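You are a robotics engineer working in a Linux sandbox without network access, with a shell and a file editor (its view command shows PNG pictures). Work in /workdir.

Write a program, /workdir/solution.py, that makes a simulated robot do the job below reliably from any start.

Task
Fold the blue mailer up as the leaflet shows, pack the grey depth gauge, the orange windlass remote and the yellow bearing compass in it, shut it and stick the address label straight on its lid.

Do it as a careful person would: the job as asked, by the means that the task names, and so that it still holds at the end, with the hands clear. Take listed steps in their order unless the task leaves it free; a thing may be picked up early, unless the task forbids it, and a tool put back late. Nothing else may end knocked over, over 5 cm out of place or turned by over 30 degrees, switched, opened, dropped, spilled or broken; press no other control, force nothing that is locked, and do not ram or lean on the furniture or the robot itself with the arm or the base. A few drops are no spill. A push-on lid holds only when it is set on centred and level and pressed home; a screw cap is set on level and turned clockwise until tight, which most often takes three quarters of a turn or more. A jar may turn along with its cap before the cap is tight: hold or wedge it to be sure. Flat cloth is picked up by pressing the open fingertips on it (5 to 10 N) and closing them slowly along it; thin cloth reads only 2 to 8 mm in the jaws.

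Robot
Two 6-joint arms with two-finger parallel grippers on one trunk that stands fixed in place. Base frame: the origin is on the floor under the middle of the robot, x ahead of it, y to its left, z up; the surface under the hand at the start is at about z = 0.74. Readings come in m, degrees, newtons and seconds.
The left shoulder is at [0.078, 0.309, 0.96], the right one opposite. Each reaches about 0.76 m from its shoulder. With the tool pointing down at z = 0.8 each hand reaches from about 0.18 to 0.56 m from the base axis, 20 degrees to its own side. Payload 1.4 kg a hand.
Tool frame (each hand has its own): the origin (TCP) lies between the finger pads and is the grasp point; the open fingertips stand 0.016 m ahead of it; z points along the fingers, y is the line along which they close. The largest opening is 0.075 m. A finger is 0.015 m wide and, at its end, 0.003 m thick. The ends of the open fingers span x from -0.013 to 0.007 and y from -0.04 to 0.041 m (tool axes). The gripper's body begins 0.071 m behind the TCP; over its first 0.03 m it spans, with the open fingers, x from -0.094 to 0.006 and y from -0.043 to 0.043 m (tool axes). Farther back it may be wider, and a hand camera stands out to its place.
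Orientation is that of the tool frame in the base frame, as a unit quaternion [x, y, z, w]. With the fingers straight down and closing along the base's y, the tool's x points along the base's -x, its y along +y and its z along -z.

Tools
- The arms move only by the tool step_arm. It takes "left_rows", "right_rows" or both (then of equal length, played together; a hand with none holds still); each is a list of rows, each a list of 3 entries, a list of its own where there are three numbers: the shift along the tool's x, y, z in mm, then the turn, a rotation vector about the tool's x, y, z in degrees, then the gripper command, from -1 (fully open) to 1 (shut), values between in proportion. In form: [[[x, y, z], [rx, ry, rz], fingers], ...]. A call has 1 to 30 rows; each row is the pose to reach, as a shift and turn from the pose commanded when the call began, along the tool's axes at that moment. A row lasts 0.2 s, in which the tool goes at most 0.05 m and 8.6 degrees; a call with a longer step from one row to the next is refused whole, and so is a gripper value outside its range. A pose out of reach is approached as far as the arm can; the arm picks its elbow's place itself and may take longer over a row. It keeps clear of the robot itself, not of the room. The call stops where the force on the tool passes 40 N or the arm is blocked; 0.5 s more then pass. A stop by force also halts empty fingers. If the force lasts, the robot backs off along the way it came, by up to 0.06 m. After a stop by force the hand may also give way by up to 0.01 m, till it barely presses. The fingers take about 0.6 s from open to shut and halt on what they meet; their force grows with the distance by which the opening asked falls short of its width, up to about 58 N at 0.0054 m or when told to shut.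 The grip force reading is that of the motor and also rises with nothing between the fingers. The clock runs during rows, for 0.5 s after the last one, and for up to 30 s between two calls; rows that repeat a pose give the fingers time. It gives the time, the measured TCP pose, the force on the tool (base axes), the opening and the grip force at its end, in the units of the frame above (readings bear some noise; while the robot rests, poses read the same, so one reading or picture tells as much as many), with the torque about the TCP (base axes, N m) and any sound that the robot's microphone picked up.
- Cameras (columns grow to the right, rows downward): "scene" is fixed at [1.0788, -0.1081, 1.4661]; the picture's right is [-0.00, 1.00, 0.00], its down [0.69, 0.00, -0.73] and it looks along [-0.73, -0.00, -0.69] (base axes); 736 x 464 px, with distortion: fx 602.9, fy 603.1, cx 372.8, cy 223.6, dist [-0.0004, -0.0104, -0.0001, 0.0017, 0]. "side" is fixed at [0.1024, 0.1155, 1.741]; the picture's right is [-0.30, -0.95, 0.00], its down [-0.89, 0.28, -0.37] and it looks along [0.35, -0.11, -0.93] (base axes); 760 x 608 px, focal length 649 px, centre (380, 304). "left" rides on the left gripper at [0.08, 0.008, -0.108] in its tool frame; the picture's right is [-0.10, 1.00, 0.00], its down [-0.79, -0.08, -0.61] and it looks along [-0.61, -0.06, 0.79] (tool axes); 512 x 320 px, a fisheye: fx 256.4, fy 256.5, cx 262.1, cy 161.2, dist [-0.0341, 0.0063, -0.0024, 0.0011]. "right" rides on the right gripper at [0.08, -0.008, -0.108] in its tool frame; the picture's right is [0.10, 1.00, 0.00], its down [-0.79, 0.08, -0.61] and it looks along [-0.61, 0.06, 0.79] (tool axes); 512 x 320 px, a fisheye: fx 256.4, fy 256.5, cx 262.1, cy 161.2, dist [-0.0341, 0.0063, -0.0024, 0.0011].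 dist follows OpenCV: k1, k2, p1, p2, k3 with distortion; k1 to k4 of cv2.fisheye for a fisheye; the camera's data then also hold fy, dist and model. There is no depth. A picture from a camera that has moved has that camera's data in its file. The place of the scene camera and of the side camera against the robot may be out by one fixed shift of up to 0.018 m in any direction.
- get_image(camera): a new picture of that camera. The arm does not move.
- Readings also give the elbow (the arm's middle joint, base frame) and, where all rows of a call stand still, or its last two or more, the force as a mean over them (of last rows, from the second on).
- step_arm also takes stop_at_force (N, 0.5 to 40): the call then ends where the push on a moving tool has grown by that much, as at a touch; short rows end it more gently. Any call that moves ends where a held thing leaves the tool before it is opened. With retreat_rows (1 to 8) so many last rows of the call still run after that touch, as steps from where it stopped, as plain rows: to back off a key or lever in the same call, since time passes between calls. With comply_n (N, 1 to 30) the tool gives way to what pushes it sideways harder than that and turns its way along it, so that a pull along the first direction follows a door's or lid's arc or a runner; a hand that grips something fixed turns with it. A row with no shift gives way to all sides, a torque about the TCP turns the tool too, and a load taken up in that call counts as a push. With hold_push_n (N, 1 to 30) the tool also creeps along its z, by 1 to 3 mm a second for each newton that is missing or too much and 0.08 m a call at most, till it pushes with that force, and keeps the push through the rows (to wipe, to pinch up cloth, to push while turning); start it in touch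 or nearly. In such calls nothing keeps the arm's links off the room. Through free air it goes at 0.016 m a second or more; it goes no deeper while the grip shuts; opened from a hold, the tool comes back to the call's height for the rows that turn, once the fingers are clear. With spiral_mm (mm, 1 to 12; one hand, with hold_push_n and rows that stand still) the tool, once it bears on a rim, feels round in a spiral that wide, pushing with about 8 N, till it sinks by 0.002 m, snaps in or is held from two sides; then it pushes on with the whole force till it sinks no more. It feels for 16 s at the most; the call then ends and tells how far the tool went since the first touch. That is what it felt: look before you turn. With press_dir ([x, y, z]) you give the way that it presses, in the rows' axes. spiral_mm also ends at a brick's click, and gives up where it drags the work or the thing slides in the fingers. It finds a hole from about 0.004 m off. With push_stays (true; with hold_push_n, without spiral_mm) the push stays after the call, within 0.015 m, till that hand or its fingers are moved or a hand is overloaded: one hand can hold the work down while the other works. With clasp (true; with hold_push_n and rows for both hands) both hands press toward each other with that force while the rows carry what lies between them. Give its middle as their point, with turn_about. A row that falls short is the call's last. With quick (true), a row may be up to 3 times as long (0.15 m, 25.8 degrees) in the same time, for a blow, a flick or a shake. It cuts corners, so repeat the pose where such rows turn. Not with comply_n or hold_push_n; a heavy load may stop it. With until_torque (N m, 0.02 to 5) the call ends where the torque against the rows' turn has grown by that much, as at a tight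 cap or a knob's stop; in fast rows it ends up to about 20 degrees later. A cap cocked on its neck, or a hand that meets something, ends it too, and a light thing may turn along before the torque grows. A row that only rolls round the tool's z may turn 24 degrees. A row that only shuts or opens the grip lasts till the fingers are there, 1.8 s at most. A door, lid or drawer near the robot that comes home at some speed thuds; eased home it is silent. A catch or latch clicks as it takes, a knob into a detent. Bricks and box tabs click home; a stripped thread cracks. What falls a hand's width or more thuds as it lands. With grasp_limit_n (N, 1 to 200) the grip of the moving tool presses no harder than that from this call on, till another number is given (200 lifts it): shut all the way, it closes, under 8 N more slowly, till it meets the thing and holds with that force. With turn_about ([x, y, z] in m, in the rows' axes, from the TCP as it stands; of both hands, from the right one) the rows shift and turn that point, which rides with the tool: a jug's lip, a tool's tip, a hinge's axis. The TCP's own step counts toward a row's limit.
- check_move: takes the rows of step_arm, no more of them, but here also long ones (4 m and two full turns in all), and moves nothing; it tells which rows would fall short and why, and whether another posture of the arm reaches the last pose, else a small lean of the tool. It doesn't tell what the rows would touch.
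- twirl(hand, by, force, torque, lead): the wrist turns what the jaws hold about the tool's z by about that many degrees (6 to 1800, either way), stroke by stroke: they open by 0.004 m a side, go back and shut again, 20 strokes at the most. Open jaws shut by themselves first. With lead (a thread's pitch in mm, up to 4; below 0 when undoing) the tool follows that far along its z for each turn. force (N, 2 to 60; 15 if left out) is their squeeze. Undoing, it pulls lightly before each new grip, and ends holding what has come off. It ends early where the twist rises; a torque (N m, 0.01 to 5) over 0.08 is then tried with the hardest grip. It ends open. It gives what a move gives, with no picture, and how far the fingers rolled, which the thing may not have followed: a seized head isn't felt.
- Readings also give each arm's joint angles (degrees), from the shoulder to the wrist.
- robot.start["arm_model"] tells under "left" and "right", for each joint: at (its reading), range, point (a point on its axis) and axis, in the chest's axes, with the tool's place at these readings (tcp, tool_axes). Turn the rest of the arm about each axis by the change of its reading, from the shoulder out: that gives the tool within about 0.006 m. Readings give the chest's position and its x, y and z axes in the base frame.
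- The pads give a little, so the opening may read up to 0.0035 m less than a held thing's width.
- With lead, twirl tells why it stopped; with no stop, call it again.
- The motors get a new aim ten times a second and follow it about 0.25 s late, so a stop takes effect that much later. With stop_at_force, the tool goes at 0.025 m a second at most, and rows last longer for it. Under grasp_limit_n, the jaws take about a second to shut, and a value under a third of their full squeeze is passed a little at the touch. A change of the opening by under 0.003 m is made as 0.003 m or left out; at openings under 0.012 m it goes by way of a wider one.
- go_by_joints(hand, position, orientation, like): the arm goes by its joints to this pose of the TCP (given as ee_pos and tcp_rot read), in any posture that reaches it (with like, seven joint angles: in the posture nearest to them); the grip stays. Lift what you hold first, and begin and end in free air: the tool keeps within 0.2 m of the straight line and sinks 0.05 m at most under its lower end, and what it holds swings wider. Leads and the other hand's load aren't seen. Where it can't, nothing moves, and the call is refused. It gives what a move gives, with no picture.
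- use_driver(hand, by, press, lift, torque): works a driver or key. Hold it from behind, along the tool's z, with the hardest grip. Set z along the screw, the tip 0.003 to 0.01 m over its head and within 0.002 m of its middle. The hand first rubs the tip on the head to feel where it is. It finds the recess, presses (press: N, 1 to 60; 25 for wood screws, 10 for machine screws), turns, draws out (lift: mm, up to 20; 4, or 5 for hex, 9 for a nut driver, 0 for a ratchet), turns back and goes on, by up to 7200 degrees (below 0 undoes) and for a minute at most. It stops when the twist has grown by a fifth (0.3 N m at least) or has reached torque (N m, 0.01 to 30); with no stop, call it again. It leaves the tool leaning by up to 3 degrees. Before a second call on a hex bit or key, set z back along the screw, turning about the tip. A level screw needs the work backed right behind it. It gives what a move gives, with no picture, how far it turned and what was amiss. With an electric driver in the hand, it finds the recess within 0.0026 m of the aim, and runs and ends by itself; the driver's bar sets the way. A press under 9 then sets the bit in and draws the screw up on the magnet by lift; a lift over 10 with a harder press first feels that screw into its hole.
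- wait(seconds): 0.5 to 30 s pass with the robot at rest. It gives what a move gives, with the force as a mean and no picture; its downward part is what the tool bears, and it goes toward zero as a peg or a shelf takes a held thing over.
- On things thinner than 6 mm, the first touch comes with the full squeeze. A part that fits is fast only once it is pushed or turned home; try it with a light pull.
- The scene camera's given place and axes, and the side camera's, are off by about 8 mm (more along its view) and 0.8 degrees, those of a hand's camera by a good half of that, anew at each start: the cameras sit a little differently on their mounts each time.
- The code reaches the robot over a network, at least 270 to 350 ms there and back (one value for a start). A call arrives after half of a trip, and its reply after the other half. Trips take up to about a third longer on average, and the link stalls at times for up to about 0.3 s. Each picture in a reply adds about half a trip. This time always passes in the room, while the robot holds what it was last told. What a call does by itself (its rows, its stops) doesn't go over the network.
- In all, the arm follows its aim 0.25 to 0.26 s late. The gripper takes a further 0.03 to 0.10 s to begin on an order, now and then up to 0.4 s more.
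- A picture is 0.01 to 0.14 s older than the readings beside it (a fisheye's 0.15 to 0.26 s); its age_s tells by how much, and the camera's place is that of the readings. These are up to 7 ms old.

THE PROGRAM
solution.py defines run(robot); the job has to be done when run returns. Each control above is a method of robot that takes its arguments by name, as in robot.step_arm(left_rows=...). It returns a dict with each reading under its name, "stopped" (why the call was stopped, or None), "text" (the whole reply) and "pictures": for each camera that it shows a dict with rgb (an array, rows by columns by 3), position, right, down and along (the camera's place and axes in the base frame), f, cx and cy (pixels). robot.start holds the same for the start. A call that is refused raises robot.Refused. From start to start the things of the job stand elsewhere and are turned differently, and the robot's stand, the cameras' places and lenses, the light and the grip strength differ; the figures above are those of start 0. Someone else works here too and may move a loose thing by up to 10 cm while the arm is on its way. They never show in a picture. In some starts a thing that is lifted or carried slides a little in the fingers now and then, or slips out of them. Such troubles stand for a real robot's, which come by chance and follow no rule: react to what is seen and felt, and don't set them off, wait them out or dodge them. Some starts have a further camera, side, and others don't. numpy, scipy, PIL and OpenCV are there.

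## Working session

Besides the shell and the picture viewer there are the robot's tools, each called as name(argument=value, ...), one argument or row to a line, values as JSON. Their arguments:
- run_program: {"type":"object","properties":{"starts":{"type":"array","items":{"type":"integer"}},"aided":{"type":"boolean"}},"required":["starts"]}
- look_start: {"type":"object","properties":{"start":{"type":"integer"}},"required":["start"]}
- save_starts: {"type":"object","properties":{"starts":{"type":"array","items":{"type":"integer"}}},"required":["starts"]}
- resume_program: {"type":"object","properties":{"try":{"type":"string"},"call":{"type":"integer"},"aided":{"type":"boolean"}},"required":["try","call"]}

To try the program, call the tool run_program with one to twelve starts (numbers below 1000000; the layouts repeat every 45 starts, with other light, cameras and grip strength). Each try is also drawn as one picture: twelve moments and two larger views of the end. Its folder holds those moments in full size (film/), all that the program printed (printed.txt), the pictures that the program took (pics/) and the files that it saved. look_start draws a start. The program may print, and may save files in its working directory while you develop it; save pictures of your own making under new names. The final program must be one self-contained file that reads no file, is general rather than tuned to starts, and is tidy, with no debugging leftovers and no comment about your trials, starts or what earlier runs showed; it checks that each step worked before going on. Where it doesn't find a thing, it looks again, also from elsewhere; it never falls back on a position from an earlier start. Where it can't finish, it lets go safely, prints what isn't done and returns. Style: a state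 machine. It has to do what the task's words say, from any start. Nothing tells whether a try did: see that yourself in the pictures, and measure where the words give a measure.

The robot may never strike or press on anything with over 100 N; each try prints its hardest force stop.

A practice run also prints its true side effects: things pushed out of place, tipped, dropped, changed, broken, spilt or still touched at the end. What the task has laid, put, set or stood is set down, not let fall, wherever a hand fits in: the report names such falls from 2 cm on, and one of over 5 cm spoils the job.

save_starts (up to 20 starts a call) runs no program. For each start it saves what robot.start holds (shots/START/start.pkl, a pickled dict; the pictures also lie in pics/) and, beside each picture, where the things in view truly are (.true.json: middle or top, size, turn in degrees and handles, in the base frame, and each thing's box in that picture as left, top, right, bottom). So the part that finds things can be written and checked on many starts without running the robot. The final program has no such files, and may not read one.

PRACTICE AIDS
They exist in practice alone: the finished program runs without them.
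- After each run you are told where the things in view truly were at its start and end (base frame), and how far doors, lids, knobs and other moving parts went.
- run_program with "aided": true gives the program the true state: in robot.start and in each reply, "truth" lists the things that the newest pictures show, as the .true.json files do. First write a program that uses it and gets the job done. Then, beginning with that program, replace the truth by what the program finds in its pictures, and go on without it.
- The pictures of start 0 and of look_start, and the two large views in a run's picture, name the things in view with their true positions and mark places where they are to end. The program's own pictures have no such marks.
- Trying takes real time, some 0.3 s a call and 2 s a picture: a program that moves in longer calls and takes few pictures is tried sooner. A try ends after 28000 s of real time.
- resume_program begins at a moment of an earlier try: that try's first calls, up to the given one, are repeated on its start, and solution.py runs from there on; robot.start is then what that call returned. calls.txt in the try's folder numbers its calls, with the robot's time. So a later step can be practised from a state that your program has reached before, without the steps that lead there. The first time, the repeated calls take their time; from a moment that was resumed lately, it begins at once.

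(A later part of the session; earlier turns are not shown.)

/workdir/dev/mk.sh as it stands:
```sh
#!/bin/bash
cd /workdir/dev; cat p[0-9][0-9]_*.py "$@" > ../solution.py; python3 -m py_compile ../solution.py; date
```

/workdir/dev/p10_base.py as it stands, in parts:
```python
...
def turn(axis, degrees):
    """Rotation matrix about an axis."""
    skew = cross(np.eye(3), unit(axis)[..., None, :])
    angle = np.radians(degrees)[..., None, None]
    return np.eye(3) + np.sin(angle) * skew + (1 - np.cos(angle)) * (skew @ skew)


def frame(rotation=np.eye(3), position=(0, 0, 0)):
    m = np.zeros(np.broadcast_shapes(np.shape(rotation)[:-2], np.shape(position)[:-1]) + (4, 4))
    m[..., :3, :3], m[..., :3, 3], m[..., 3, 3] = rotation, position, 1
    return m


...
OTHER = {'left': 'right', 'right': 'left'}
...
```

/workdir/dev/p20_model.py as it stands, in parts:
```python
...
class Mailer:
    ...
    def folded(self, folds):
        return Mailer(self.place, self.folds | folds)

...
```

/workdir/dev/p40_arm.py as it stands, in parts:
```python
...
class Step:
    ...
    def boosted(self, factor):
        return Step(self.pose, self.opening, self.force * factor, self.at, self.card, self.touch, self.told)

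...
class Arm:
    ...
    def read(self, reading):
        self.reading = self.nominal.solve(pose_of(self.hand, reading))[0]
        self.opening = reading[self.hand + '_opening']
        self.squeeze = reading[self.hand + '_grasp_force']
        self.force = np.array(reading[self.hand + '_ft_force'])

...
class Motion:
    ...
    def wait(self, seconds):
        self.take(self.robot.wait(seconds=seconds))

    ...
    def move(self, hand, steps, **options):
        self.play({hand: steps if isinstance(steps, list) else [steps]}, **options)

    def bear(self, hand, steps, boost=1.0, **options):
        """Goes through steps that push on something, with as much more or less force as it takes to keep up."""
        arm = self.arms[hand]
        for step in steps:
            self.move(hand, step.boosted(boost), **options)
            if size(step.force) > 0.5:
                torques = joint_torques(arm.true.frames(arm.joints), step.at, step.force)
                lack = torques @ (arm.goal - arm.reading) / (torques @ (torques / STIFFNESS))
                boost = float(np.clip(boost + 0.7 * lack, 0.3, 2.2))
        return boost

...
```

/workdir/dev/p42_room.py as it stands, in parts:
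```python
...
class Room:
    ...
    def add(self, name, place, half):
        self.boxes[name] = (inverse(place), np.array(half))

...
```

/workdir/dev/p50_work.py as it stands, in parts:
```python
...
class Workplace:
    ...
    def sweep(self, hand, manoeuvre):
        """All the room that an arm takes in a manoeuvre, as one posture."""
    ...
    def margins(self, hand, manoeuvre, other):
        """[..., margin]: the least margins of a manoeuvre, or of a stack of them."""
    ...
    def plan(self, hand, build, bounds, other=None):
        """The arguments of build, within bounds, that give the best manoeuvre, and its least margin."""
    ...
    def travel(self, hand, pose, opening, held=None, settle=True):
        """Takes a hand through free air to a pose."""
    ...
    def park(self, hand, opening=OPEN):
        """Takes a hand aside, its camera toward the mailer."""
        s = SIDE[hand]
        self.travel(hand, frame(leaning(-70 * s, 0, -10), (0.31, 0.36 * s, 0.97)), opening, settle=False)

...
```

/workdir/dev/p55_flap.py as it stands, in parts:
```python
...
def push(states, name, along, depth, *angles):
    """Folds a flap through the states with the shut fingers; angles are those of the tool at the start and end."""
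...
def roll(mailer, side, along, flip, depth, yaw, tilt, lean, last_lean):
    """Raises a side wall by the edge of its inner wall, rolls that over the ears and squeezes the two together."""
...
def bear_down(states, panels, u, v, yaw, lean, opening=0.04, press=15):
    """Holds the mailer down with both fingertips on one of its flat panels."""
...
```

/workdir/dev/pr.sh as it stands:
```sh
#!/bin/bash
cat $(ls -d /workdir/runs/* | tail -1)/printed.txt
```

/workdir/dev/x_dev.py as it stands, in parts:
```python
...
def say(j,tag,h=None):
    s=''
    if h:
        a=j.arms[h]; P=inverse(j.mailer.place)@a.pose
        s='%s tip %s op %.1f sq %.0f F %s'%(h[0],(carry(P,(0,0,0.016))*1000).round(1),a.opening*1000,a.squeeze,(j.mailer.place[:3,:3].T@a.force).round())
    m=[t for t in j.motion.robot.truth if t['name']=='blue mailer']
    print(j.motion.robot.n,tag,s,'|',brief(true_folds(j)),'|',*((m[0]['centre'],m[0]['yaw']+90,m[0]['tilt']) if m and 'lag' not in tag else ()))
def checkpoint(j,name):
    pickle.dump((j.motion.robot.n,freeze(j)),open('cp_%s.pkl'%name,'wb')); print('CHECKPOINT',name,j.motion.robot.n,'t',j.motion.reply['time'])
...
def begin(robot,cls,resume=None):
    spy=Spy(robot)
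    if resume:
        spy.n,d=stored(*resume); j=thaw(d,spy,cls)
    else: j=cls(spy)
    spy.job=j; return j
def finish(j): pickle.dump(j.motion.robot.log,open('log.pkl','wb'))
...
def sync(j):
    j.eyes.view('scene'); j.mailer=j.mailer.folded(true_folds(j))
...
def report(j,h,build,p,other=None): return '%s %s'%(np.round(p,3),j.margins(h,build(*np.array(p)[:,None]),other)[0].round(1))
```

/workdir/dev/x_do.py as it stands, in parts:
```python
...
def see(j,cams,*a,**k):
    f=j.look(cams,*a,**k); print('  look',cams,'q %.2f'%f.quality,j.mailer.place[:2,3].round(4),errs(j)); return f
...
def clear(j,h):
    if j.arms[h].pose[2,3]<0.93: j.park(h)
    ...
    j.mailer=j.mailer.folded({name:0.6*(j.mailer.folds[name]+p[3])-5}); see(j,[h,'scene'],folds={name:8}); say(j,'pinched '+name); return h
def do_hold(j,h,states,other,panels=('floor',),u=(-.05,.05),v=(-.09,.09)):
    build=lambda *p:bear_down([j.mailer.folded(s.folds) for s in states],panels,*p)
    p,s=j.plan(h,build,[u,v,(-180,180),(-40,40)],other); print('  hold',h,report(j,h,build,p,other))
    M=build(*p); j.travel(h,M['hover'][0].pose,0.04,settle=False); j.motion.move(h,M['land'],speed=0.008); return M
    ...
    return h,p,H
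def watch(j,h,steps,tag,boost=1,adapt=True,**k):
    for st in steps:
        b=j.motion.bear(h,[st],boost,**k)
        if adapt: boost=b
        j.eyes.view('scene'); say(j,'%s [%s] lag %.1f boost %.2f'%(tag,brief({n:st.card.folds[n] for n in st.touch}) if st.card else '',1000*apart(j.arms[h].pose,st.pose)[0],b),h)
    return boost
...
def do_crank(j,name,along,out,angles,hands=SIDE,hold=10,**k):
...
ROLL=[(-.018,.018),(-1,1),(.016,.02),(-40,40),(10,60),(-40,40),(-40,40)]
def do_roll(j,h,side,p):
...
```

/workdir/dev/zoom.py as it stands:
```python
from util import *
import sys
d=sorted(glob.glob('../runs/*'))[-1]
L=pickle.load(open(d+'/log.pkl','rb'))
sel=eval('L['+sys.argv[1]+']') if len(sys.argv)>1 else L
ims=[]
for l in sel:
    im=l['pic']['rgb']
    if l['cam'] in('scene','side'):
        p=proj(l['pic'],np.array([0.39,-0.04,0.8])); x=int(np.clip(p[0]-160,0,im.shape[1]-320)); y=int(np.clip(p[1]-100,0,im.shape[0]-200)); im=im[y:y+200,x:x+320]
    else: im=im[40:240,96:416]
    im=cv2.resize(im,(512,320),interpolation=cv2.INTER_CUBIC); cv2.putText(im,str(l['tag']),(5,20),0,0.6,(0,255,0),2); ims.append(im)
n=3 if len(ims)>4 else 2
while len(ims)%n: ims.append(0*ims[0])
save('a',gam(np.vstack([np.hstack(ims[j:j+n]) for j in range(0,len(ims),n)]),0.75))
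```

resume_program(
  try="028_start14",
  call=148,
  aided=true,
)

```text
start 14: the program ran to its end; ended at 409 s after 29 calls; force stops 0; side effects: ml box is still touched; ml box front is still touched; picture: runs/029_start14/film.png
truly, at the start (base frame, m): blue mailer middle [0.394, -0.033, 0.741], turned -76.0 degrees; grey depth gauge middle [0.628, 0.269, 0.758], turned -97.0 degrees; blue mailer inside top [0.397, -0.032, 0.743], turned -76.0 degrees; orange windlass remote middle [0.538, 0.275, 0.758], turned -90.0 degrees; yellow bearing compass middle [0.454, 0.281, 0.758], turned -94.0 degrees; address label middle [0.533, -0.335, 0.815], turned -53.0 degrees; blue mailer front wall middle [0.302, -0.057, 0.741], turned to 0.0 degrees (shut 90.0, open 0.0); blue mailer right front ear middle [0.334, -0.18, 0.741], turned to -0.0 degrees (shut 90.0, open 0.0); blue mailer right outer wall middle [0.427, -0.166, 0.741], turned to 0.0 degrees (shut 90.0, open 0.0); blue mailer right wall top middle [0.436, -0.202, 0.741], turned to 0.0 degrees (shut 90.0, open 0.0); blue mailer right inner wall middle [0.445, -0.237, 0.741], turned to 0.0 degrees (shut 90.0, open 0.0); blue mailer left front ear middle [0.271, 0.067, 0.741], turned to -0.0 degrees (shut 90.0, open 0.0); blue mailer right back ear middle [0.516, -0.134, 0.741], turned to 0.0 degrees (shut 90.0, open 0.0); blue mailer back wall middle [0.486, -0.01, 0.741], turned to -0.0 degrees (shut 90.0, open 0.0); blue mailer left outer wall middle [0.36, 0.099, 0.741], turned to 0.0 degrees (shut 90.0, open 0.0); blue mailer left wall top middle [0.351, 0.135, 0.741], turned to 0.0 degrees (shut 90.0, open 0.0)
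truly, at the end (base frame, m): blue mailer middle [0.398, -0.028, 0.741], turned -75.0 degrees; grey depth gauge middle [0.628, 0.269, 0.758], turned -97.0 degrees; blue mailer inside top [0.402, -0.027, 0.743], turned -75.0 degrees; orange windlass remote middle [0.538, 0.275, 0.758], turned -90.0 degrees; yellow bearing compass middle [0.454, 0.281, 0.758], turned -94.0 degrees; address label middle [0.533, -0.335, 0.815], turned -53.0 degrees; blue mailer right front ear middle [0.391, -0.159, 0.77], turned to -27.9 degrees (shut 90.0, open 0.0); blue mailer right outer wall middle [0.435, -0.16, 0.742], turned to 0.2 degrees (shut 90.0, open 0.0); blue mailer back wall middle [0.49, -0.003, 0.741], turned to 0.0 degrees (shut 90.0, open 0.0); blue mailer right back ear middle [0.516, -0.101, 0.769], turned to 86.7 degrees (shut 90.0, open 0.0); blue mailer front wall middle [0.366, -0.037, 0.76], turned to 146.7 degrees (shut 90.0, open 0.0); blue mailer right wall top middle [0.445, -0.196, 0.742], turned to -0.7 degrees (shut 90.0, open 0.0); blue mailer right inner wall middle [0.454, -0.23, 0.749], turned to 13.3 degrees (shut 90.0, open 0.0); blue mailer left back ear middle [0.462, 0.095, 0.769], turned to 86.0 degrees (shut 90.0, open 0.0); blue mailer lid middle [0.58, 0.022, 0.742], turned to -0.0 degrees (shut 90.0, open 0.0); blue mailer right lid wing middle [0.612, -0.091, 0.742], turned to 0.0 degrees (shut 90.0, open 0.0)
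truly, parts that move: blue mailer front wall turns from 90 (shut) to 0 (open) degrees: 0 at the start, 0 to 146.7 on the way, 146.7 at the end; blue mailer right front ear turns from 90 (shut) to 0 (open) degrees: -0 at the start, -27.9 to -0 on the way, -27.9 at the end; blue mailer right outer wall turns from 90 (shut) to 0 (open) degrees: 0 at the start, -0.1 to 0.2 on the way, 0.2 at the end; blue mailer right wall top turns from 90 (shut) to 0 (open) degrees: 0 at the start, -0.7 to 1.1 on the way, -0.7 at the end; blue mailer right inner wall turns from 90 (shut) to 0 (open) degrees: 0 at the start, 0 to 34.8 on the way, 13.3 at the end; blue mailer left front ear turns from 90 (shut) to 0 (open) degrees: -0 at the start, -0 to -0 on the way, 0 at the end; blue mailer right back ear turns from 90 (shut) to 0 (open) degrees: 0 at the start, 0 to 145.7 on the way, 86.7 at the end; blue mailer back wall turns from 90 (shut) to 0 (open) degrees: -0 at the start, -0 to 0.1 on the way, 0 at the end
  look ['right'] q 0.62 [ 0.386 -0.027] 
161 push [front=18] lag 4.4 boost 1.00 r tip [-134.2  -86.3    6.1] op 0.0 sq 40 F [-0. -0. -2.] | RbackE=87 front=18 LbackE=86 Rinner=13 |
163 push [front=40] lag 7.1 boost 1.15 r tip [-121.8  -86.8   27.9] op 0.0 sq 40 F [-1. -0. -2.] | RbackE=87 front=38 LbackE=86 Rinner=13 |
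165 push [front=55] lag 9.2 boost 1.32 r tip [-110.1  -87.9   37.1] op 0.0 sq 39 F [-5. -1. -1.] | RbackE=87 front=48 LbackE=86 Rinner=13 |
167 push [front=70] lag 24.8 boost 0.91 r tip [-65.5 -87.   65.6] op 0.0 sq 39 F [-3.  1. -0.] | RbackE=87 front=91 Rinner=13 LbackE=86 |
169 push [front=90] lag 17.9 boost 0.58 r tip [-50.9 -85.6  68.2] op 0.0 sq 40 F [-3. -2.  1.] | RbackE=87 front=103 Rinner=13 LbackE=86 |
171 push [front=110] lag 1.8 boost 0.59 r tip [-47.7 -85.9  53.1] op 0.0 sq 40 F [-3. -1.  2.] | RbackE=87 front=111 Rinner=13 LbackE=86 |
173 push [front=130] lag 8.3 boost 0.84 r tip [-36.6 -86.3  41.1] op 0.0 sq 40 F [-3. -0.  3.] | RbackE=87 front=129 Rinner=13 LbackE=86 |
175 push [front=145] lag 9.8 boost 1.07 r tip [-29.1 -86.2  33.6] op 0.0 sq 40 F [-7. -1.  8.] | RfrontE=-11 RbackE=87 front=140 Rinner=13 LbackE=86 |
177 push [front=158] lag 9.3 boost 1.30 r tip [-22.3 -84.8  29.1] op 0.0 sq 40 F [-12.  -3.  13.] | RfrontE=-27 RbackE=87 front=147 Rinner=13 LbackE=86 |
```

```bash
cd /workdir/dev; python3 zoom.py "1:10"
```

```text
(no output)
```

View /workdir/v/a.png

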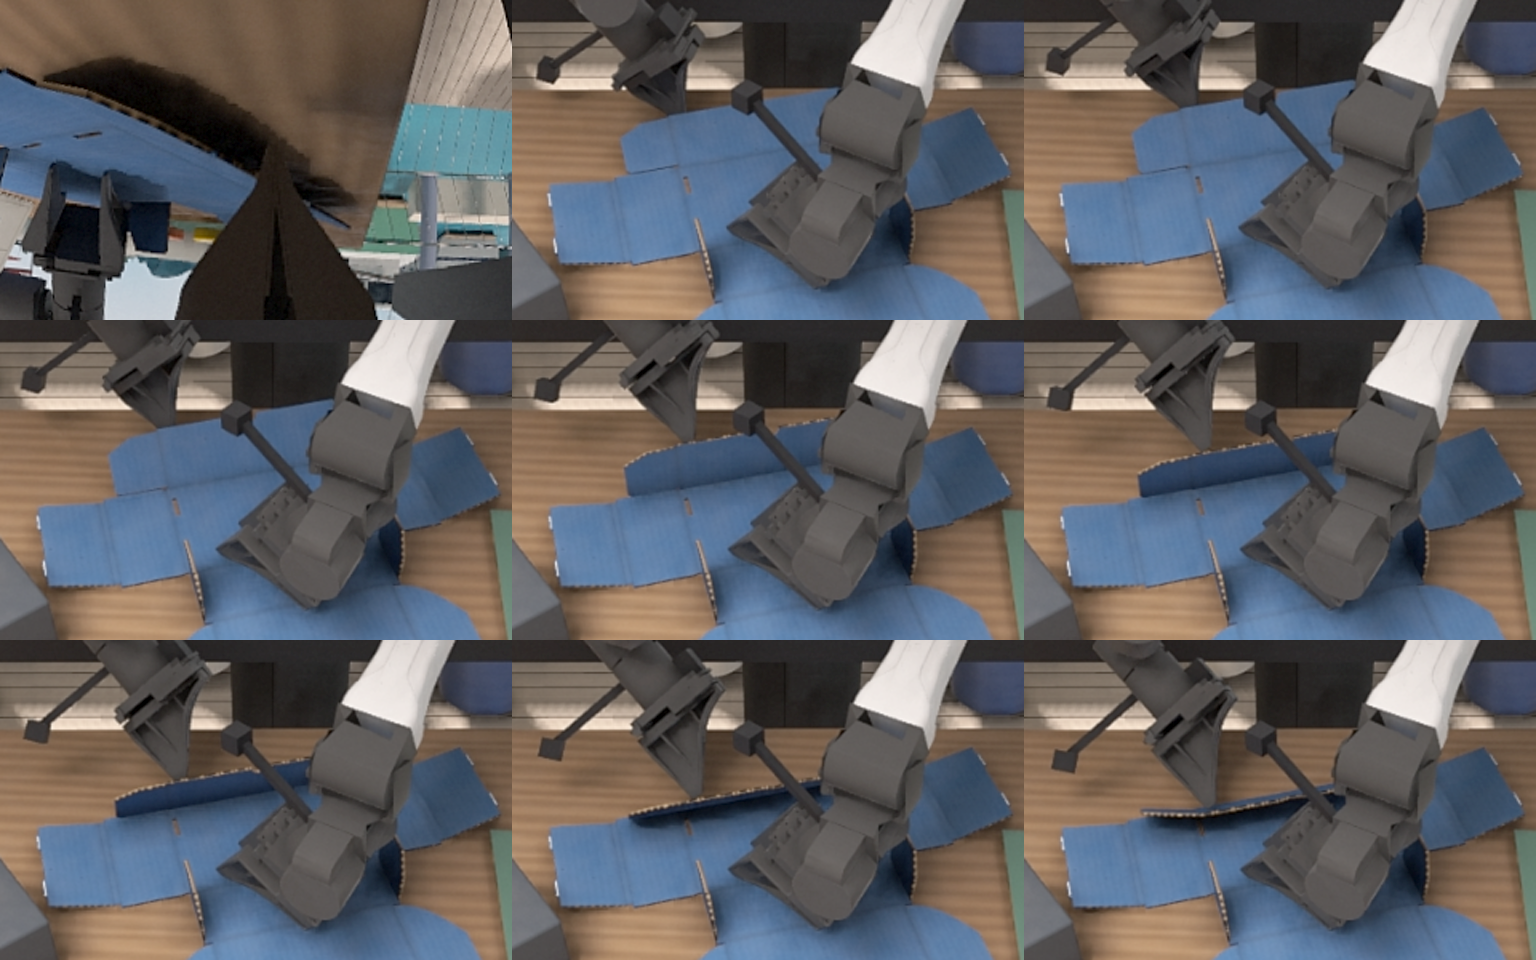

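```bash
cd /workdir/dev
python3 - <<'E'
s=open('x_do.py').read()
a=s.index('def do_hold'); b=s.index('def watch')
s=s[:a]+'''def plan_hold(j,h,states,other,panels=('floor',),u=(-.05,.05),v=(-.09,.09)):
    build=lambda *p:bear_down([j.mailer.folded(s.folds) for s in states],panels,*p)
    p,s=j.plan(h,build,[u,v,(-180,180),(-40,40)],other); print('  hold',h,report(j,h,build,p,other))
    return build(*p),s
def with_helper(j,build,bounds,S,hands,**k):
    best=None
    for h in hands:
        o=OTHER[h]; p,s=j.plan(h,build,bounds)
        if s<0 and best: continue
        H,sh=plan_hold(j,o,S,j.sweep(h,build(*p)),**k)
        if sh<0.7: p,s=j.plan(h,build,bounds,j.sweep(o,H)); sh=j.margins(o,H.stacked(),j.sweep(h,build(*p))).min()
        print('  plan',h,report(j,h,build,p,j.sweep(o,H)))
        if best is None or min(s,sh)>best[0]: best=(min(s,sh),h,p,H)
        if best[0]>0.7: break
    _,h,p,H=best; clear(j,h); o=OTHER[h]
    j.travel(o,H['hover'][0].pose,0.04,settle=False); j.motion.move(o,H['land'],speed=0.008)
    return h,p,H
'''+s[b:]
s=s.replace("sh=j.margins(o,H.stacked(),j.sweep(h,build(*p))).min()","H,sh=plan_hold(j,o,S,j.sweep(h,build(*p)),**k)")
open('x_do.py','w').write(s)
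s=open('p40_arm.py').read()
s=s.replace("boost + 0.7 * lack","boost + 0.5 * lack")
open('p40_arm.py','w').write(s)
E
cat > e17.py <<'E'
def run(robot):
    j=begin(robot,Workplace,('029',177))
    try:
        name='front'
        S=[j.mailer.folded({name:a}) for a in (18,40,55,70,90,110,130,145,158,88)]
        H=bear_down(S,['floor'],0.04,-0.052,43.677,34.415)
        p=(-0.085,0.012,59.959,1.433,-41.363,71.027,44.759,-45.); h='right'
        M=push(S,name,*p); j.motion.wait(15); sync(j); say(j,'held',h)
        j.motion.move(h,[s.boosted(0.7) for s in M['leave']],speed=0.015); sync(j); say(j,'left',h)
        j.motion.move('left',H['leave']); see(j,['left','right','scene']); j.park('right')
        for s in ('left','right'): do_crank(j,s+' front ear',(-.112,-.085),(.02,.045),(30,60,90,120,147,120,88),hands=[s,OTHER[s]],panels=('floor','back','lid'),u=(-.05,.24))
        checkpoint(j,'ears')
        sync(j)
        build=lambda *p:roll(j.mailer,'right',*p)
        h,p,H=with_helper(j,build,ROLL,[j.mailer],['right'])
        do_roll(j,h,'right',p)
        j.motion.move(OTHER[h],H['leave']); checkpoint(j,'rolled')
    finally: finish(j)
E
./mk.sh x_dev.py x_do.py e17.py
```

```text
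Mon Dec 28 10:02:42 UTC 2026
```

resume_program(
  try="029_start14",
  call=177,
  aided=true,
)

```text
start 14: the program crashed; ended at 476 s after 12 calls; force stops 0; side effects: ml box lid is still touched; ml remote is still touched; picture: runs/030_start14/film.png
truly, at the start (base frame, m): blue mailer middle [0.394, -0.033, 0.741], turned -76.0 degrees; grey depth gauge middle [0.628, 0.269, 0.758], turned -97.0 degrees; blue mailer inside top [0.397, -0.032, 0.743], turned -76.0 degrees; orange windlass remote middle [0.538, 0.275, 0.758], turned -90.0 degrees; yellow bearing compass middle [0.454, 0.281, 0.758], turned -94.0 degrees; address label middle [0.533, -0.335, 0.815], turned -53.0 degrees; blue mailer front wall middle [0.302, -0.057, 0.741], turned to 0.0 degrees (shut 90.0, open 0.0); blue mailer right front ear middle [0.334, -0.18, 0.741], turned to -0.0 degrees (shut 90.0, open 0.0); blue mailer right outer wall middle [0.427, -0.166, 0.741], turned to 0.0 degrees (shut 90.0, open 0.0); blue mailer right wall top middle [0.436, -0.202, 0.741], turned to 0.0 degrees (shut 90.0, open 0.0); blue mailer right inner wall middle [0.445, -0.237, 0.741], turned to 0.0 degrees (shut 90.0, open 0.0); blue mailer left front ear middle [0.271, 0.067, 0.741], turned to -0.0 degrees (shut 90.0, open 0.0); blue mailer right back ear middle [0.516, -0.134, 0.741], turned to 0.0 degrees (shut 90.0, open 0.0); blue mailer back wall middle [0.486, -0.01, 0.741], turned to -0.0 degrees (shut 90.0, open 0.0); blue mailer left outer wall middle [0.36, 0.099, 0.741], turned to 0.0 degrees (shut 90.0, open 0.0); blue mailer left wall top middle [0.351, 0.135, 0.741], turned to 0.0 degrees (shut 90.0, open 0.0)
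truly, at the end (base frame, m): blue mailer middle [0.399, -0.029, 0.742], turned -74.0 degrees; grey depth gauge middle [0.628, 0.269, 0.758], turned -97.0 degrees; blue mailer inside top [0.402, -0.027, 0.743], turned -74.0 degrees; orange windlass remote middle [0.538, 0.275, 0.758], turned -90.0 degrees; yellow bearing compass middle [0.454, 0.281, 0.758], turned -94.0 degrees; address label middle [0.533, -0.335, 0.815], turned -53.0 degrees; blue mailer left lid wing middle [0.549, 0.135, 0.742], turned to 0.1 degrees (shut 90.0, open 0.0); blue mailer lid middle [0.58, 0.022, 0.741], turned to 0.0 degrees (shut 90.0, open 0.0); blue mailer left back ear middle [0.462, 0.095, 0.769], turned to 86.0 degrees (shut 90.0, open 0.0); blue mailer left front ear middle [0.298, 0.075, 0.773], turned to -14.1 degrees (shut 90.0, open 0.0); blue mailer front wall middle [0.338, -0.045, 0.775], turned to 88.0 degrees (shut 90.0, open 0.0); blue mailer tuck flap middle [0.667, 0.046, 0.742], turned to 0.0 degrees (shut 90.0, open 0.0); blue mailer back wall middle [0.49, -0.003, 0.741], turned to -0.0 degrees (shut 90.0, open 0.0); blue mailer left outer wall middle [0.362, 0.103, 0.742], turned to 0.0 degrees (shut 90.0, open 0.0); blue mailer left wall top middle [0.352, 0.139, 0.742], turned to -0.4 degrees (shut 90.0, open 0.0); instrument board middle [0.543, 0.275, 0.744], turned -94.0 degrees
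truly, parts that move: blue mailer front wall turns from 90 (shut) to 0 (open) degrees: 0 at the start, 0 to 147.5 on the way, 88 at the end; blue mailer right front ear turns from 90 (shut) to 0 (open) degrees: -0 at the start, -29.8 to -0 on the way, -14.1 at the end; blue mailer right outer wall turns from 90 (shut) to 0 (open) degrees: 0 at the start, 0 to 0.2 on the way, 0.2 at the end; blue mailer right wall top turns from 90 (shut) to 0 (open) degrees: 0 at the start, -0.7 to 0 on the way, -0.7 at the end; blue mailer right inner wall turns from 90 (shut) to 0 (open) degrees: 0 at the start, 0 to 13.3 on the way, 13.3 at the end; blue mailer left front ear turns from 90 (shut) to 0 (open) degrees: -0 at the start, -14.1 to -0 on the way, -14.1 at the end; blue mailer right back ear turns from 90 (shut) to 0 (open) degrees: 0 at the start, 0 to 86.7 on the way, 86.7 at the end; blue mailer back wall turns from 90 (shut) to 0 (open) degrees: -0 at the start, -0 to 0.1 on the way, -0 at the end
40 F [-10.  -2.  10.] | RfrontE=-30 RbackE=87 front=148 Rinner=13 LbackE=86 | [0.399, -0.028, 0.741] 16.0 0
181 left r tip [ -92.1 -100.    75.3] op 0.0 sq 40 F [ 1.  0. -0.] | RfrontE=-14 RbackE=87 front=88 LbackE=86 Rinner=13 | [0.399, -0.028, 0.741] 16.0 0
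  look ['left', 'right', 'scene'] q 0.67 [ 0.388 -0.029] 
  hold right [   0.179   -0.072 -106.53    36.568] [0.9 2.  1.  2.  0.6 0.4 1.7]
  hold right [   0.181   -0.076 -108.043   32.414] [0.7 2.  0.9 2.  1.1 0.7 1. ]
  plan left [-0.099  0.045 63.473 -0.192] [-1.4 -3.  -3.  -3.  -3.  -3.   0.6  1.9]
  hold left [ 0.197  0.086 86.868 35.541] [0.6 2.  0.4 2.  0.8 0.5 0.4]
  hold left [ 0.189  0.082 83.541 33.825] [0.9 2.  0.6 2.  1.  0.6 0.7]
  plan right [-0.1    0.04  94.577 -0.338] [2.3 2.  1.3 2.  2.  1.1 1.4 1.6]
  !! 189 None ['right hand out of reach, approached as far as the arm can: row 19 (row 19: the arm would meet the other arm; short by 0.006 m and 0.0 degrees)', "right joints allow a turn about the tool's z of: [0.0, -70.0]"]
Traceback (most recent call last):
  File "solution.py", line 1502, in run
    for s in ('left','right'): do_crank(j,s+' front ear',(-.112,-.085),(.02,.045),(30,60,90,120,147,120,88),hands=[s,OTHER[s]],panels=('floor','back','lid'),u=(-.05,.24))
                               ~~~~~~~~^^^^^^^^^^^^^^^^^^^^^^^^^^^^^^^^^^^^^^^^^^^^^^^^^^^^^^^^^^^^^^^^^^^^^^^^^^^^^^^^^^^^^^^^^^^^^^^^^^^^^^^^^^^^^^^^^^^^^^^^^^^^^^^^^^^
  File "solution.py", line 1473, in do_crank
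    M=arrive(j,h,lambda:build(*p),folds={name:3})
  File "solution.py", line 1421, in arrive
    s=make()['hover'][0]; j.travel(h,s.pose,s.opening); see(j,[h],**k); M=make()
                          ~~~~~~~~^^^^^^^^^^^^^^^^^^^^
  File "solution.py", line 1060, in travel
    self.motion.move(hand, [Step(arm.true.tool(joints), opening) for joints in route])
    ~~~~~~~~~~~~~~~~^^^^^^^^^^^^^^^^^^^^^^^^^^^^^^^^^^^^^^^^^^^^^^^^^^^^^^^^^^^^^^^^^^
  File "solution.py", line 692, in move
    self.play({hand: steps if isinstance(steps, list) else [steps]}, **options)
    ~~~~~~~~~^^^^^^^^^^^^^^^^^^^^^^^^^^^^^^^^^^^^^^^^^^^^^^^^^^^^^^^^^^^^^^^^^^
  File "solution.py", line 689, in play
    raise Setback(self.reply['stopped'] or 'the arm fell short of a pose')
<run_path>.Setback: the arm fell short of a pose
```

```bash
cd /workdir/dev; ./pr.sh | cut -c1-190 | head -36
```

```text
179 held r tip [-22.  -84.5  28.5] op 0.0 sq 40 F [-10.  -2.  10.] | RfrontE=-30 RbackE=87 front=148 Rinner=13 LbackE=86 | [0.399, -0.028, 0.741] 16.0 0
181 left r tip [ -92.1 -100.    75.3] op 0.0 sq 40 F [ 1.  0. -0.] | RfrontE=-14 RbackE=87 front=88 LbackE=86 Rinner=13 | [0.399, -0.028, 0.741] 16.0 0
  look ['left', 'right', 'scene'] q 0.67 [ 0.388 -0.029] 
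  hold right [   0.179   -0.072 -106.53    36.568] [0.9 2.  1.  2.  0.6 0.4 1.7]
  hold right [   0.181   -0.076 -108.043   32.414] [0.7 2.  0.9 2.  1.1 0.7 1. ]
  plan left [-0.099  0.045 63.473 -0.192] [-1.4 -3.  -3.  -3.  -3.  -3.   0.6  1.9]
  hold left [ 0.197  0.086 86.868 35.541] [0.6 2.  0.4 2.  0.8 0.5 0.4]
  hold left [ 0.189  0.082 83.541 33.825] [0.9 2.  0.6 2.  1.  0.6 0.7]
  plan right [-0.1    0.04  94.577 -0.338] [2.3 2.  1.3 2.  2.  1.1 1.4 1.6]
  !! 189 None ['right hand out of reach, approached as far as the arm can: row 19 (row 19: the arm would meet the other arm; short by 0.006 m and 0.0 degrees)', "right joints allow a turn ab
Traceback (most recent call last):
  File "solution.py", line 1502, in run
    for s in ('left','right'): do_crank(j,s+' front ear',(-.112,-.085),(.02,.045),(30,60,90,120,147,120,88),hands=[s,OTHER[s]],panels=('floor','back','lid'),u=(-.05,.24))
                               ~~~~~~~~^^^^^^^^^^^^^^^^^^^^^^^^^^^^^^^^^^^^^^^^^^^^^^^^^^^^^^^^^^^^^^^^^^^^^^^^^^^^^^^^^^^^^^^^^^^^^^^^^^^^^^^^^^^^^^^^^^^^^^^^^^^^^^^^^^^
  File "solution.py", line 1473, in do_crank
    M=arrive(j,h,lambda:build(*p),folds={name:3})
  File "solution.py", line 1421, in arrive
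    s=make()['hover'][0]; j.travel(h,s.pose,s.opening); see(j,[h],**k); M=make()
                          ~~~~~~~~^^^^^^^^^^^^^^^^^^^^
  File "solution.py", line 1060, in travel
    self.motion.move(hand, [Step(arm.true.tool(joints), opening) for joints in route])
    ~~~~~~~~~~~~~~~~^^^^^^^^^^^^^^^^^^^^^^^^^^^^^^^^^^^^^^^^^^^^^^^^^^^^^^^^^^^^^^^^^^
  File "solution.py", line 692, in move
    self.play({hand: steps if isinstance(steps, list) else [steps]}, **options)
    ~~~~~~~~~^^^^^^^^^^^^^^^^^^^^^^^^^^^^^^^^^^^^^^^^^^^^^^^^^^^^^^^^^^^^^^^^^^
  File "solution.py", line 689, in play
    raise Setback(self.reply['stopped'] or 'the arm fell short of a pose')
<run_path>.Setback: the arm fell short of a pose
```

```bash
cd /workdir/dev; cat > e17.py <<'E'
def run(robot):
    j=begin(robot,Workplace,('030',185))
    try:
        j.room.add('board',frame(turn(Z,-4),(0.53,0.275,0.755)),(0.14,0.08,0.015))
        sync(j); j.park('right')
        for s in ('right',): do_crank(j,s+' front ear',(-.112,-.085),(.02,.045),(30,60,90,120,147,120,88),hands=[s,OTHER[s]],panels=('floor','back','lid'),u=(-.05,.24))
        checkpoint(j,'ears')
        sync(j)
        build=lambda *p:roll(j.mailer,'right',*p)
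        h,p,H=with_helper(j,build,ROLL,[j.mailer],['right'])
        do_roll(j,h,'right',p)
        j.motion.move(OTHER[h],H['leave']); checkpoint(j,'rolled')
    finally: finish(j)
E
./mk.sh x_dev.py x_do.py e17.py; cat ../runs/030*/calls.txt | tail -14 | cut -c1-100
```

```text
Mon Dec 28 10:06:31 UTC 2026
176 408.5 s step_arm
177 408.8 s get_image
178 424.8 s wait
179 425.1 s get_image
180 427.9 s step_arm
181 428.2 s get_image
182 429.9 s step_arm
183 430.2 s get_image
184 430.7 s get_image
185 431.2 s get_image
186 434.6 s step_arm
187 469.2 s step_arm
188 471.6 s step_arm
189 476.2 s step_arm
```

resume_program(
  try="030_start14",
  call=185,
  aided=true,
)

```text
start 14: the program ran to its end; ended at 567 s after 78 calls; force stops 0; side effects: ml box right inner is still touched; picture: runs/031_start14/film.png
truly, at the start (base frame, m): blue mailer middle [0.394, -0.033, 0.741], turned -76.0 degrees; grey depth gauge middle [0.628, 0.269, 0.758], turned -97.0 degrees; blue mailer inside top [0.397, -0.032, 0.743], turned -76.0 degrees; orange windlass remote middle [0.538, 0.275, 0.758], turned -90.0 degrees; yellow bearing compass middle [0.454, 0.281, 0.758], turned -94.0 degrees; address label middle [0.533, -0.335, 0.815], turned -53.0 degrees; blue mailer front wall middle [0.302, -0.057, 0.741], turned to 0.0 degrees (shut 90.0, open 0.0); blue mailer right front ear middle [0.334, -0.18, 0.741], turned to -0.0 degrees (shut 90.0, open 0.0); blue mailer right outer wall middle [0.427, -0.166, 0.741], turned to 0.0 degrees (shut 90.0, open 0.0); blue mailer right wall top middle [0.436, -0.202, 0.741], turned to 0.0 degrees (shut 90.0, open 0.0); blue mailer right inner wall middle [0.445, -0.237, 0.741], turned to 0.0 degrees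 (shut 90.0, open 0.0); blue mailer left front ear middle [0.271, 0.067, 0.741], turned to -0.0 degrees (shut 90.0, open 0.0); blue mailer right back ear middle [0.516, -0.134, 0.741], turned to 0.0 degrees (shut 90.0, open 0.0); blue mailer back wall middle [0.486, -0.01, 0.741], turned to -0.0 degrees (shut 90.0, open 0.0); blue mailer left outer wall middle [0.36, 0.099, 0.741], turned to 0.0 degrees (shut 90.0, open 0.0); blue mailer left wall top middle [0.351, 0.135, 0.741], turned to 0.0 degrees (shut 90.0, open 0.0)
truly, at the end (base frame, m): blue mailer middle [0.4, -0.027, 0.741], turned -74.0 degrees; grey depth gauge middle [0.628, 0.269, 0.758], turned -97.0 degrees; blue mailer inside top [0.404, -0.026, 0.743], turned -74.0 degrees; orange windlass remote middle [0.538, 0.275, 0.758], turned -90.0 degrees; yellow bearing compass middle [0.454, 0.281, 0.758], turned -94.0 degrees; address label middle [0.533, -0.335, 0.815], turned -53.0 degrees; blue mailer right inner wall middle [0.436, -0.149, 0.821], turned to 81.5 degrees (shut 90.0, open 0.0); blue mailer right wall top middle [0.442, -0.17, 0.796], turned to 4.6 degrees (shut 90.0, open 0.0); blue mailer left outer wall middle [0.362, 0.105, 0.742], turned to 0.0 degrees (shut 90.0, open 0.0); blue mailer right front ear middle [0.393, -0.137, 0.777], turned to 81.6 degrees (shut 90.0, open 0.0); blue mailer right outer wall middle [0.435, -0.147, 0.767], turned to 49.8 degrees (shut 90.0, open 0.0); blue mailer left back ear middle [0.461, 0.097, 0.769], turned to 86.0 degrees (shut 90.0, open 0.0); blue mailer left front ear middle [0.296, 0.075, 0.773], turned to -14.0 degrees (shut 90.0, open 0.0); blue mailer left wall top middle [0.351, 0.14, 0.742], turned to -0.4 degrees (shut 90.0,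 open 0.0); blue mailer front wall middle [0.338, -0.045, 0.775], turned to 83.6 degrees (shut 90.0, open 0.0); blue mailer back wall middle [0.491, 0.0, 0.741], turned to -0.0 degrees (shut 90.0, open 0.0)
truly, parts that move: blue mailer front wall turns from 90 (shut) to 0 (open) degrees: 0 at the start, 0 to 147.5 on the way, 83.6 at the end; blue mailer right front ear turns from 90 (shut) to 0 (open) degrees: -0 at the start, -29.8 to 146.6 on the way, 81.6 at the end; blue mailer right outer wall turns from 90 (shut) to 0 (open) degrees: 0 at the start, 0 to 78.6 on the way, 49.8 at the end; blue mailer right wall top turns from 90 (shut) to 0 (open) degrees: 0 at the start, -0.7 to 15.5 on the way, 4.6 at the end; blue mailer right inner wall turns from 90 (shut) to 0 (open) degrees: 0 at the start, 0 to 115.2 on the way, 81.5 at the end; blue mailer left front ear turns from 90 (shut) to 0 (open) degrees: -0 at the start, -14 to -0 on the way, -14 at the end; blue mailer right back ear turns from 90 (shut) to 0 (open) degrees: 0 at the start, 0 to 86.7 on the way, 86.6 at the end; blue mailer back wall turns from 90 (shut) to 0 (open) degrees: -0 at the start, -0.1 to 0.2 on the way, -0 at the end
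ner=108 RfrontE=87 Rtop=10 Router=49 LbackE=86 LfrontE=-14 front=88 |
239 down [Router=90 Rtop=60 Rinner=60] lag 24.5 boost 0.81 r tip [ -14.  -104.3   59.1] op 49.0 sq 2 F [-2. -5.  6.] | Rinner=110 RfrontE=90 Rtop=10 Router=49 LbackE=86 LfrontE=-14 front=88 |
241 down [Router=90 Rtop=66 Rinner=66] lag 28.2 boost 1.58 r tip [ -13.8 -107.3   57.6] op 44.1 sq 4 F [-2. -4.  9.] | Rinner=110 RfrontE=85 Rtop=10 Router=46 LbackE=86 LfrontE=-14 front=88 |
243 down [Router=90 Rtop=72 Rinner=72] lag 32.5 boost 2.11 r tip [ -13.2 -114.8   52.1] op 37.2 sq 2 F [-0. -5. 10.] | Rinner=114 RfrontE=83 Router=36 Rtop=10 LbackE=86 LfrontE=-14 front=88 RbackE=87 |
245 down [Router=90 Rtop=78 Rinner=78] lag 33.9 boost 2.20 r tip [ -13.1 -118.    49.8] op 33.1 sq 21 F [-1. -3. 13.] | Rinner=115 RfrontE=82 Router=32 Rtop=10 LbackE=86 LfrontE=-14 front=88 RbackE=87 |
247 down [Router=90 Rtop=84 Rinner=84] lag 33.8 boost 2.20 r tip [ -13.1 -118.4   49.7] op 32.7 sq 22 F [-1. -2. 15.] | Rinner=115 RfrontE=82 Router=32 Rtop=10 LbackE=86 LfrontE=-14 front=88 RbackE=87 |
249 shut [Router=90 Rtop=90 Rinner=90] lag 32.9 boost 1.00 r tip [ -13.3 -119.3   49.3] op 32.7 sq 22 F [-0. -2. 16.] | Rinner=115 RfrontE=82 Router=31 Rtop=10 LbackE=86 LfrontE=-14 front=88 RbackE=87 |
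251 shut [Router=90 Rtop=90 Rinner=90] lag 32.8 boost 1.00 r tip [ -13.3 -119.3   49.2] op 32.7 sq 21 F [-1. -1. 16.] | Rinner=115 RfrontE=82 Router=31 Rtop=10 LbackE=86 LfrontE=-14 front=88 RbackE=87 |
253 press [] lag 33.3 boost 2.20 r tip [ -13.6 -118.9   48.1] op 32.7 sq 21 F [-3. -2. 20.] | Rinner=115 RfrontE=81 Router=31 Rtop=10 LbackE=86 LfrontE=-14 front=88 RbackE=87 |
255 press [] lag 34.4 boost 1.64 r tip [ -13.5 -118.9   47.3] op 32.7 sq 21 F [-1. -2. 26.] | Rinner=115 RfrontE=81 Router=30 Rtop=10 LbackE=86 LfrontE=-14 front=88 RbackE=87 |
257 press [] lag 30.1 boost 1.25 r tip [ -17.6 -119.7   41. ] op 32.7 sq 22 F [-1. -2. 33.] | Rinner=115 RfrontE=81 Router=30 Rtop=10 LbackE=86 LfrontE=-14 front=88 RbackE=87 |
259 hard [Router=90 Rtop=90 Rinner=90] lag 33.7 boost 1.00 r tip [ -13.1 -120.1   49.6] op 31.9 sq 53 F [-2.  0. 14.] | Rinner=110 RfrontE=80 Router=30 Rtop=16 LbackE=86 LfrontE=-14 front=88 RbackE=87 |
  look ['right', 'scene'] q 0.56 [ 0.387 -0.026] right inner 90/81 right top 90/5 right front ear 88/82 right outer 90/50 left front ear 0/-14 front 88/84
262 rolled  | Rinner=81 Rtop=5 RfrontE=82 Router=50 LbackE=86 LfrontE=-14 front=84 | [0.4, -0.027, 0.741] 16.0 0
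CHECKPOINT rolled 263 t 566.9
```

```bash
cd /workdir/dev; ./pr.sh | cut -c1-190 | head -26
```

```text
  hold left [  0.2     0.06  -67.186 -28.019] [2.7 2.  1.7 2.  2.  2.  3.4]
  plan right [ -0.101   0.036 -76.176   0.113] [1.6 2.  2.  2.  2.  1.5 1.6 1.7]
  look ['right'] q 0.63 [ 0.386 -0.027] 
198 top r tip [-42.1 -71.8  41. ] op 2.3 sq 25 F [ 2. -1. -0.] | RfrontE=146 front=89 LbackE=86 RbackE=87 | [0.398, -0.028, 0.742] 15.0 0
  look ['right', 'scene'] q 0.63 [ 0.385 -0.029] 
203 cranked right front ear  | RfrontE=87 LbackE=86 front=88 RbackE=87 | [0.398, -0.028, 0.742] 15.0 0
CHECKPOINT ears 204 t 488.6
  hold left [  0.015   0.074 -66.09  -37.728] [4.1 2.  1.7 2.  2.  1.6 2.8]
  plan right [ -0.018  -0.363   0.017 -22.638  37.548 -40.     -5.028] [3.7 2.  1.4 0.2 0.2 0.1 0.7]
  look ['right'] q 0.72 [ 0.387 -0.026] left front ear 0/-14
218 lift [Rinner=13] lag 10.3 boost 1.00 r tip [ -22.3 -251.1    2.3] op 0.0 sq 42 F [-5. -5.  4.] | Rinner=13 LbackE=86 LfrontE=-14 front=88 Linner=17 |
220 lift [Router=6 Rtop=6 Rinner=19] lag 7.8 boost 1.99 r tip [ -22.5 -241.3   22.5] op 0.0 sq 41 F [-2. -2. -1.] | Rinner=22 Rtop=4 LbackE=86 LfrontE=-14 front=88 Linner=17 |
222 lift [Router=16 Rtop=10 Rinner=48] lag 6.1 boost 1.58 r tip [ -17.6 -190.2   71.6] op 0.0 sq 41 F [-1. -2. -1.] | Rinner=58 Rtop=13 LbackE=86 LfrontE=-14 Router=10 RfrontE=87 front=88 |
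224 lift [Router=32 Rtop=12 Rinner=50] lag 5.3 boost 1.26 r tip [ -18.3 -162.5   92.1] op 0.0 sq 42 F [ 0. -1. -0.] | Rinner=63 Rtop=13 LbackE=86 LfrontE=-14 RfrontE=87 Router=26 front=88 |
226 lift [Router=50 Rtop=14 Rinner=50] lag 4.4 boost 0.99 r tip [ -20.1 -131.3  103.9] op 0.0 sq 41 F [-1. -2.  0.] | Rinner=69 Rtop=12 LbackE=86 RfrontE=87 LfrontE=-14 Router=40 front=88 |
228 lift [Router=70 Rtop=16 Rinner=50] lag 3.9 boost 0.72 r tip [-19.7 -93.7 104.9] op 0.0 sq 41 F [-1. -2.  1.] | Rinner=72 Rtop=11 LbackE=86 RfrontE=87 LfrontE=-14 Router=59 front=88 |
230 lift [Router=88 Rtop=22 Rinner=50] lag 4.0 boost 0.46 r tip [-19.6 -58.5  90.6] op 0.0 sq 42 F [-3. -1.  2.] | Rinner=76 Rtop=11 RfrontE=88 LbackE=86 Router=79 LfrontE=-14 front=88 |
233 over [Router=90 Rtop=30 Rinner=50] lag 3.8 boost 0.38 r tip [-14.2 -92.8  82.7] op 72.2 sq 0 F [ 0. -2.  1.] | Rinner=59 Rtop=5 RfrontE=87 Router=61 LbackE=86 LfrontE=-14 front=88 |
235 over [Router=90 Rtop=44 Rinner=50] lag 7.8 boost 0.43 r tip [-14.1 -95.2  74.2] op 72.2 sq 1 F [ 0. -1.  3.] | Rinner=76 RfrontE=87 Rtop=7 Router=54 LbackE=86 LfrontE=-14 front=88 |
237 over [Router=90 Rtop=55 Rinner=55] lag 11.1 boost 0.34 r tip [-14.1 -97.   61.1] op 66.1 sq 1 F [ 0. -2.  4.] | Rinner=108 RfrontE=87 Rtop=10 Router=49 LbackE=86 LfrontE=-14 front=88 |
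239 down [Router=90 Rtop=60 Rinner=60] lag 24.5 boost 0.81 r tip [ -14.  -104.3   59.1] op 49.0 sq 2 F [-2. -5.  6.] | Rinner=110 RfrontE=90 Rtop=10 Router=49 LbackE=86 LfrontE=-14 front=88 
241 down [Router=90 Rtop=66 Rinner=66] lag 28.2 boost 1.58 r tip [ -13.8 -107.3   57.6] op 44.1 sq 4 F [-2. -4.  9.] | Rinner=110 RfrontE=85 Rtop=10 Router=46 LbackE=86 LfrontE=-14 front=88 
243 down [Router=90 Rtop=72 Rinner=72] lag 32.5 boost 2.11 r tip [ -13.2 -114.8   52.1] op 37.2 sq 2 F [-0. -5. 10.] | Rinner=114 RfrontE=83 Router=36 Rtop=10 LbackE=86 LfrontE=-14 front=88 
245 down [Router=90 Rtop=78 Rinner=78] lag 33.9 boost 2.20 r tip [ -13.1 -118.    49.8] op 33.1 sq 21 F [-1. -3. 13.] | Rinner=115 RfrontE=82 Router=32 Rtop=10 LbackE=86 LfrontE=-14 front=88
247 down [Router=90 Rtop=84 Rinner=84] lag 33.8 boost 2.20 r tip [ -13.1 -118.4   49.7] op 32.7 sq 22 F [-1. -2. 15.] | Rinner=115 RfrontE=82 Router=32 Rtop=10 LbackE=86 LfrontE=-14 front=88
249 shut [Router=90 Rtop=90 Rinner=90] lag 32.9 boost 1.00 r tip [ -13.3 -119.3   49.3] op 32.7 sq 22 F [-0. -2. 16.] | Rinner=115 RfrontE=82 Router=31 Rtop=10 LbackE=86 LfrontE=-14 front=88
```

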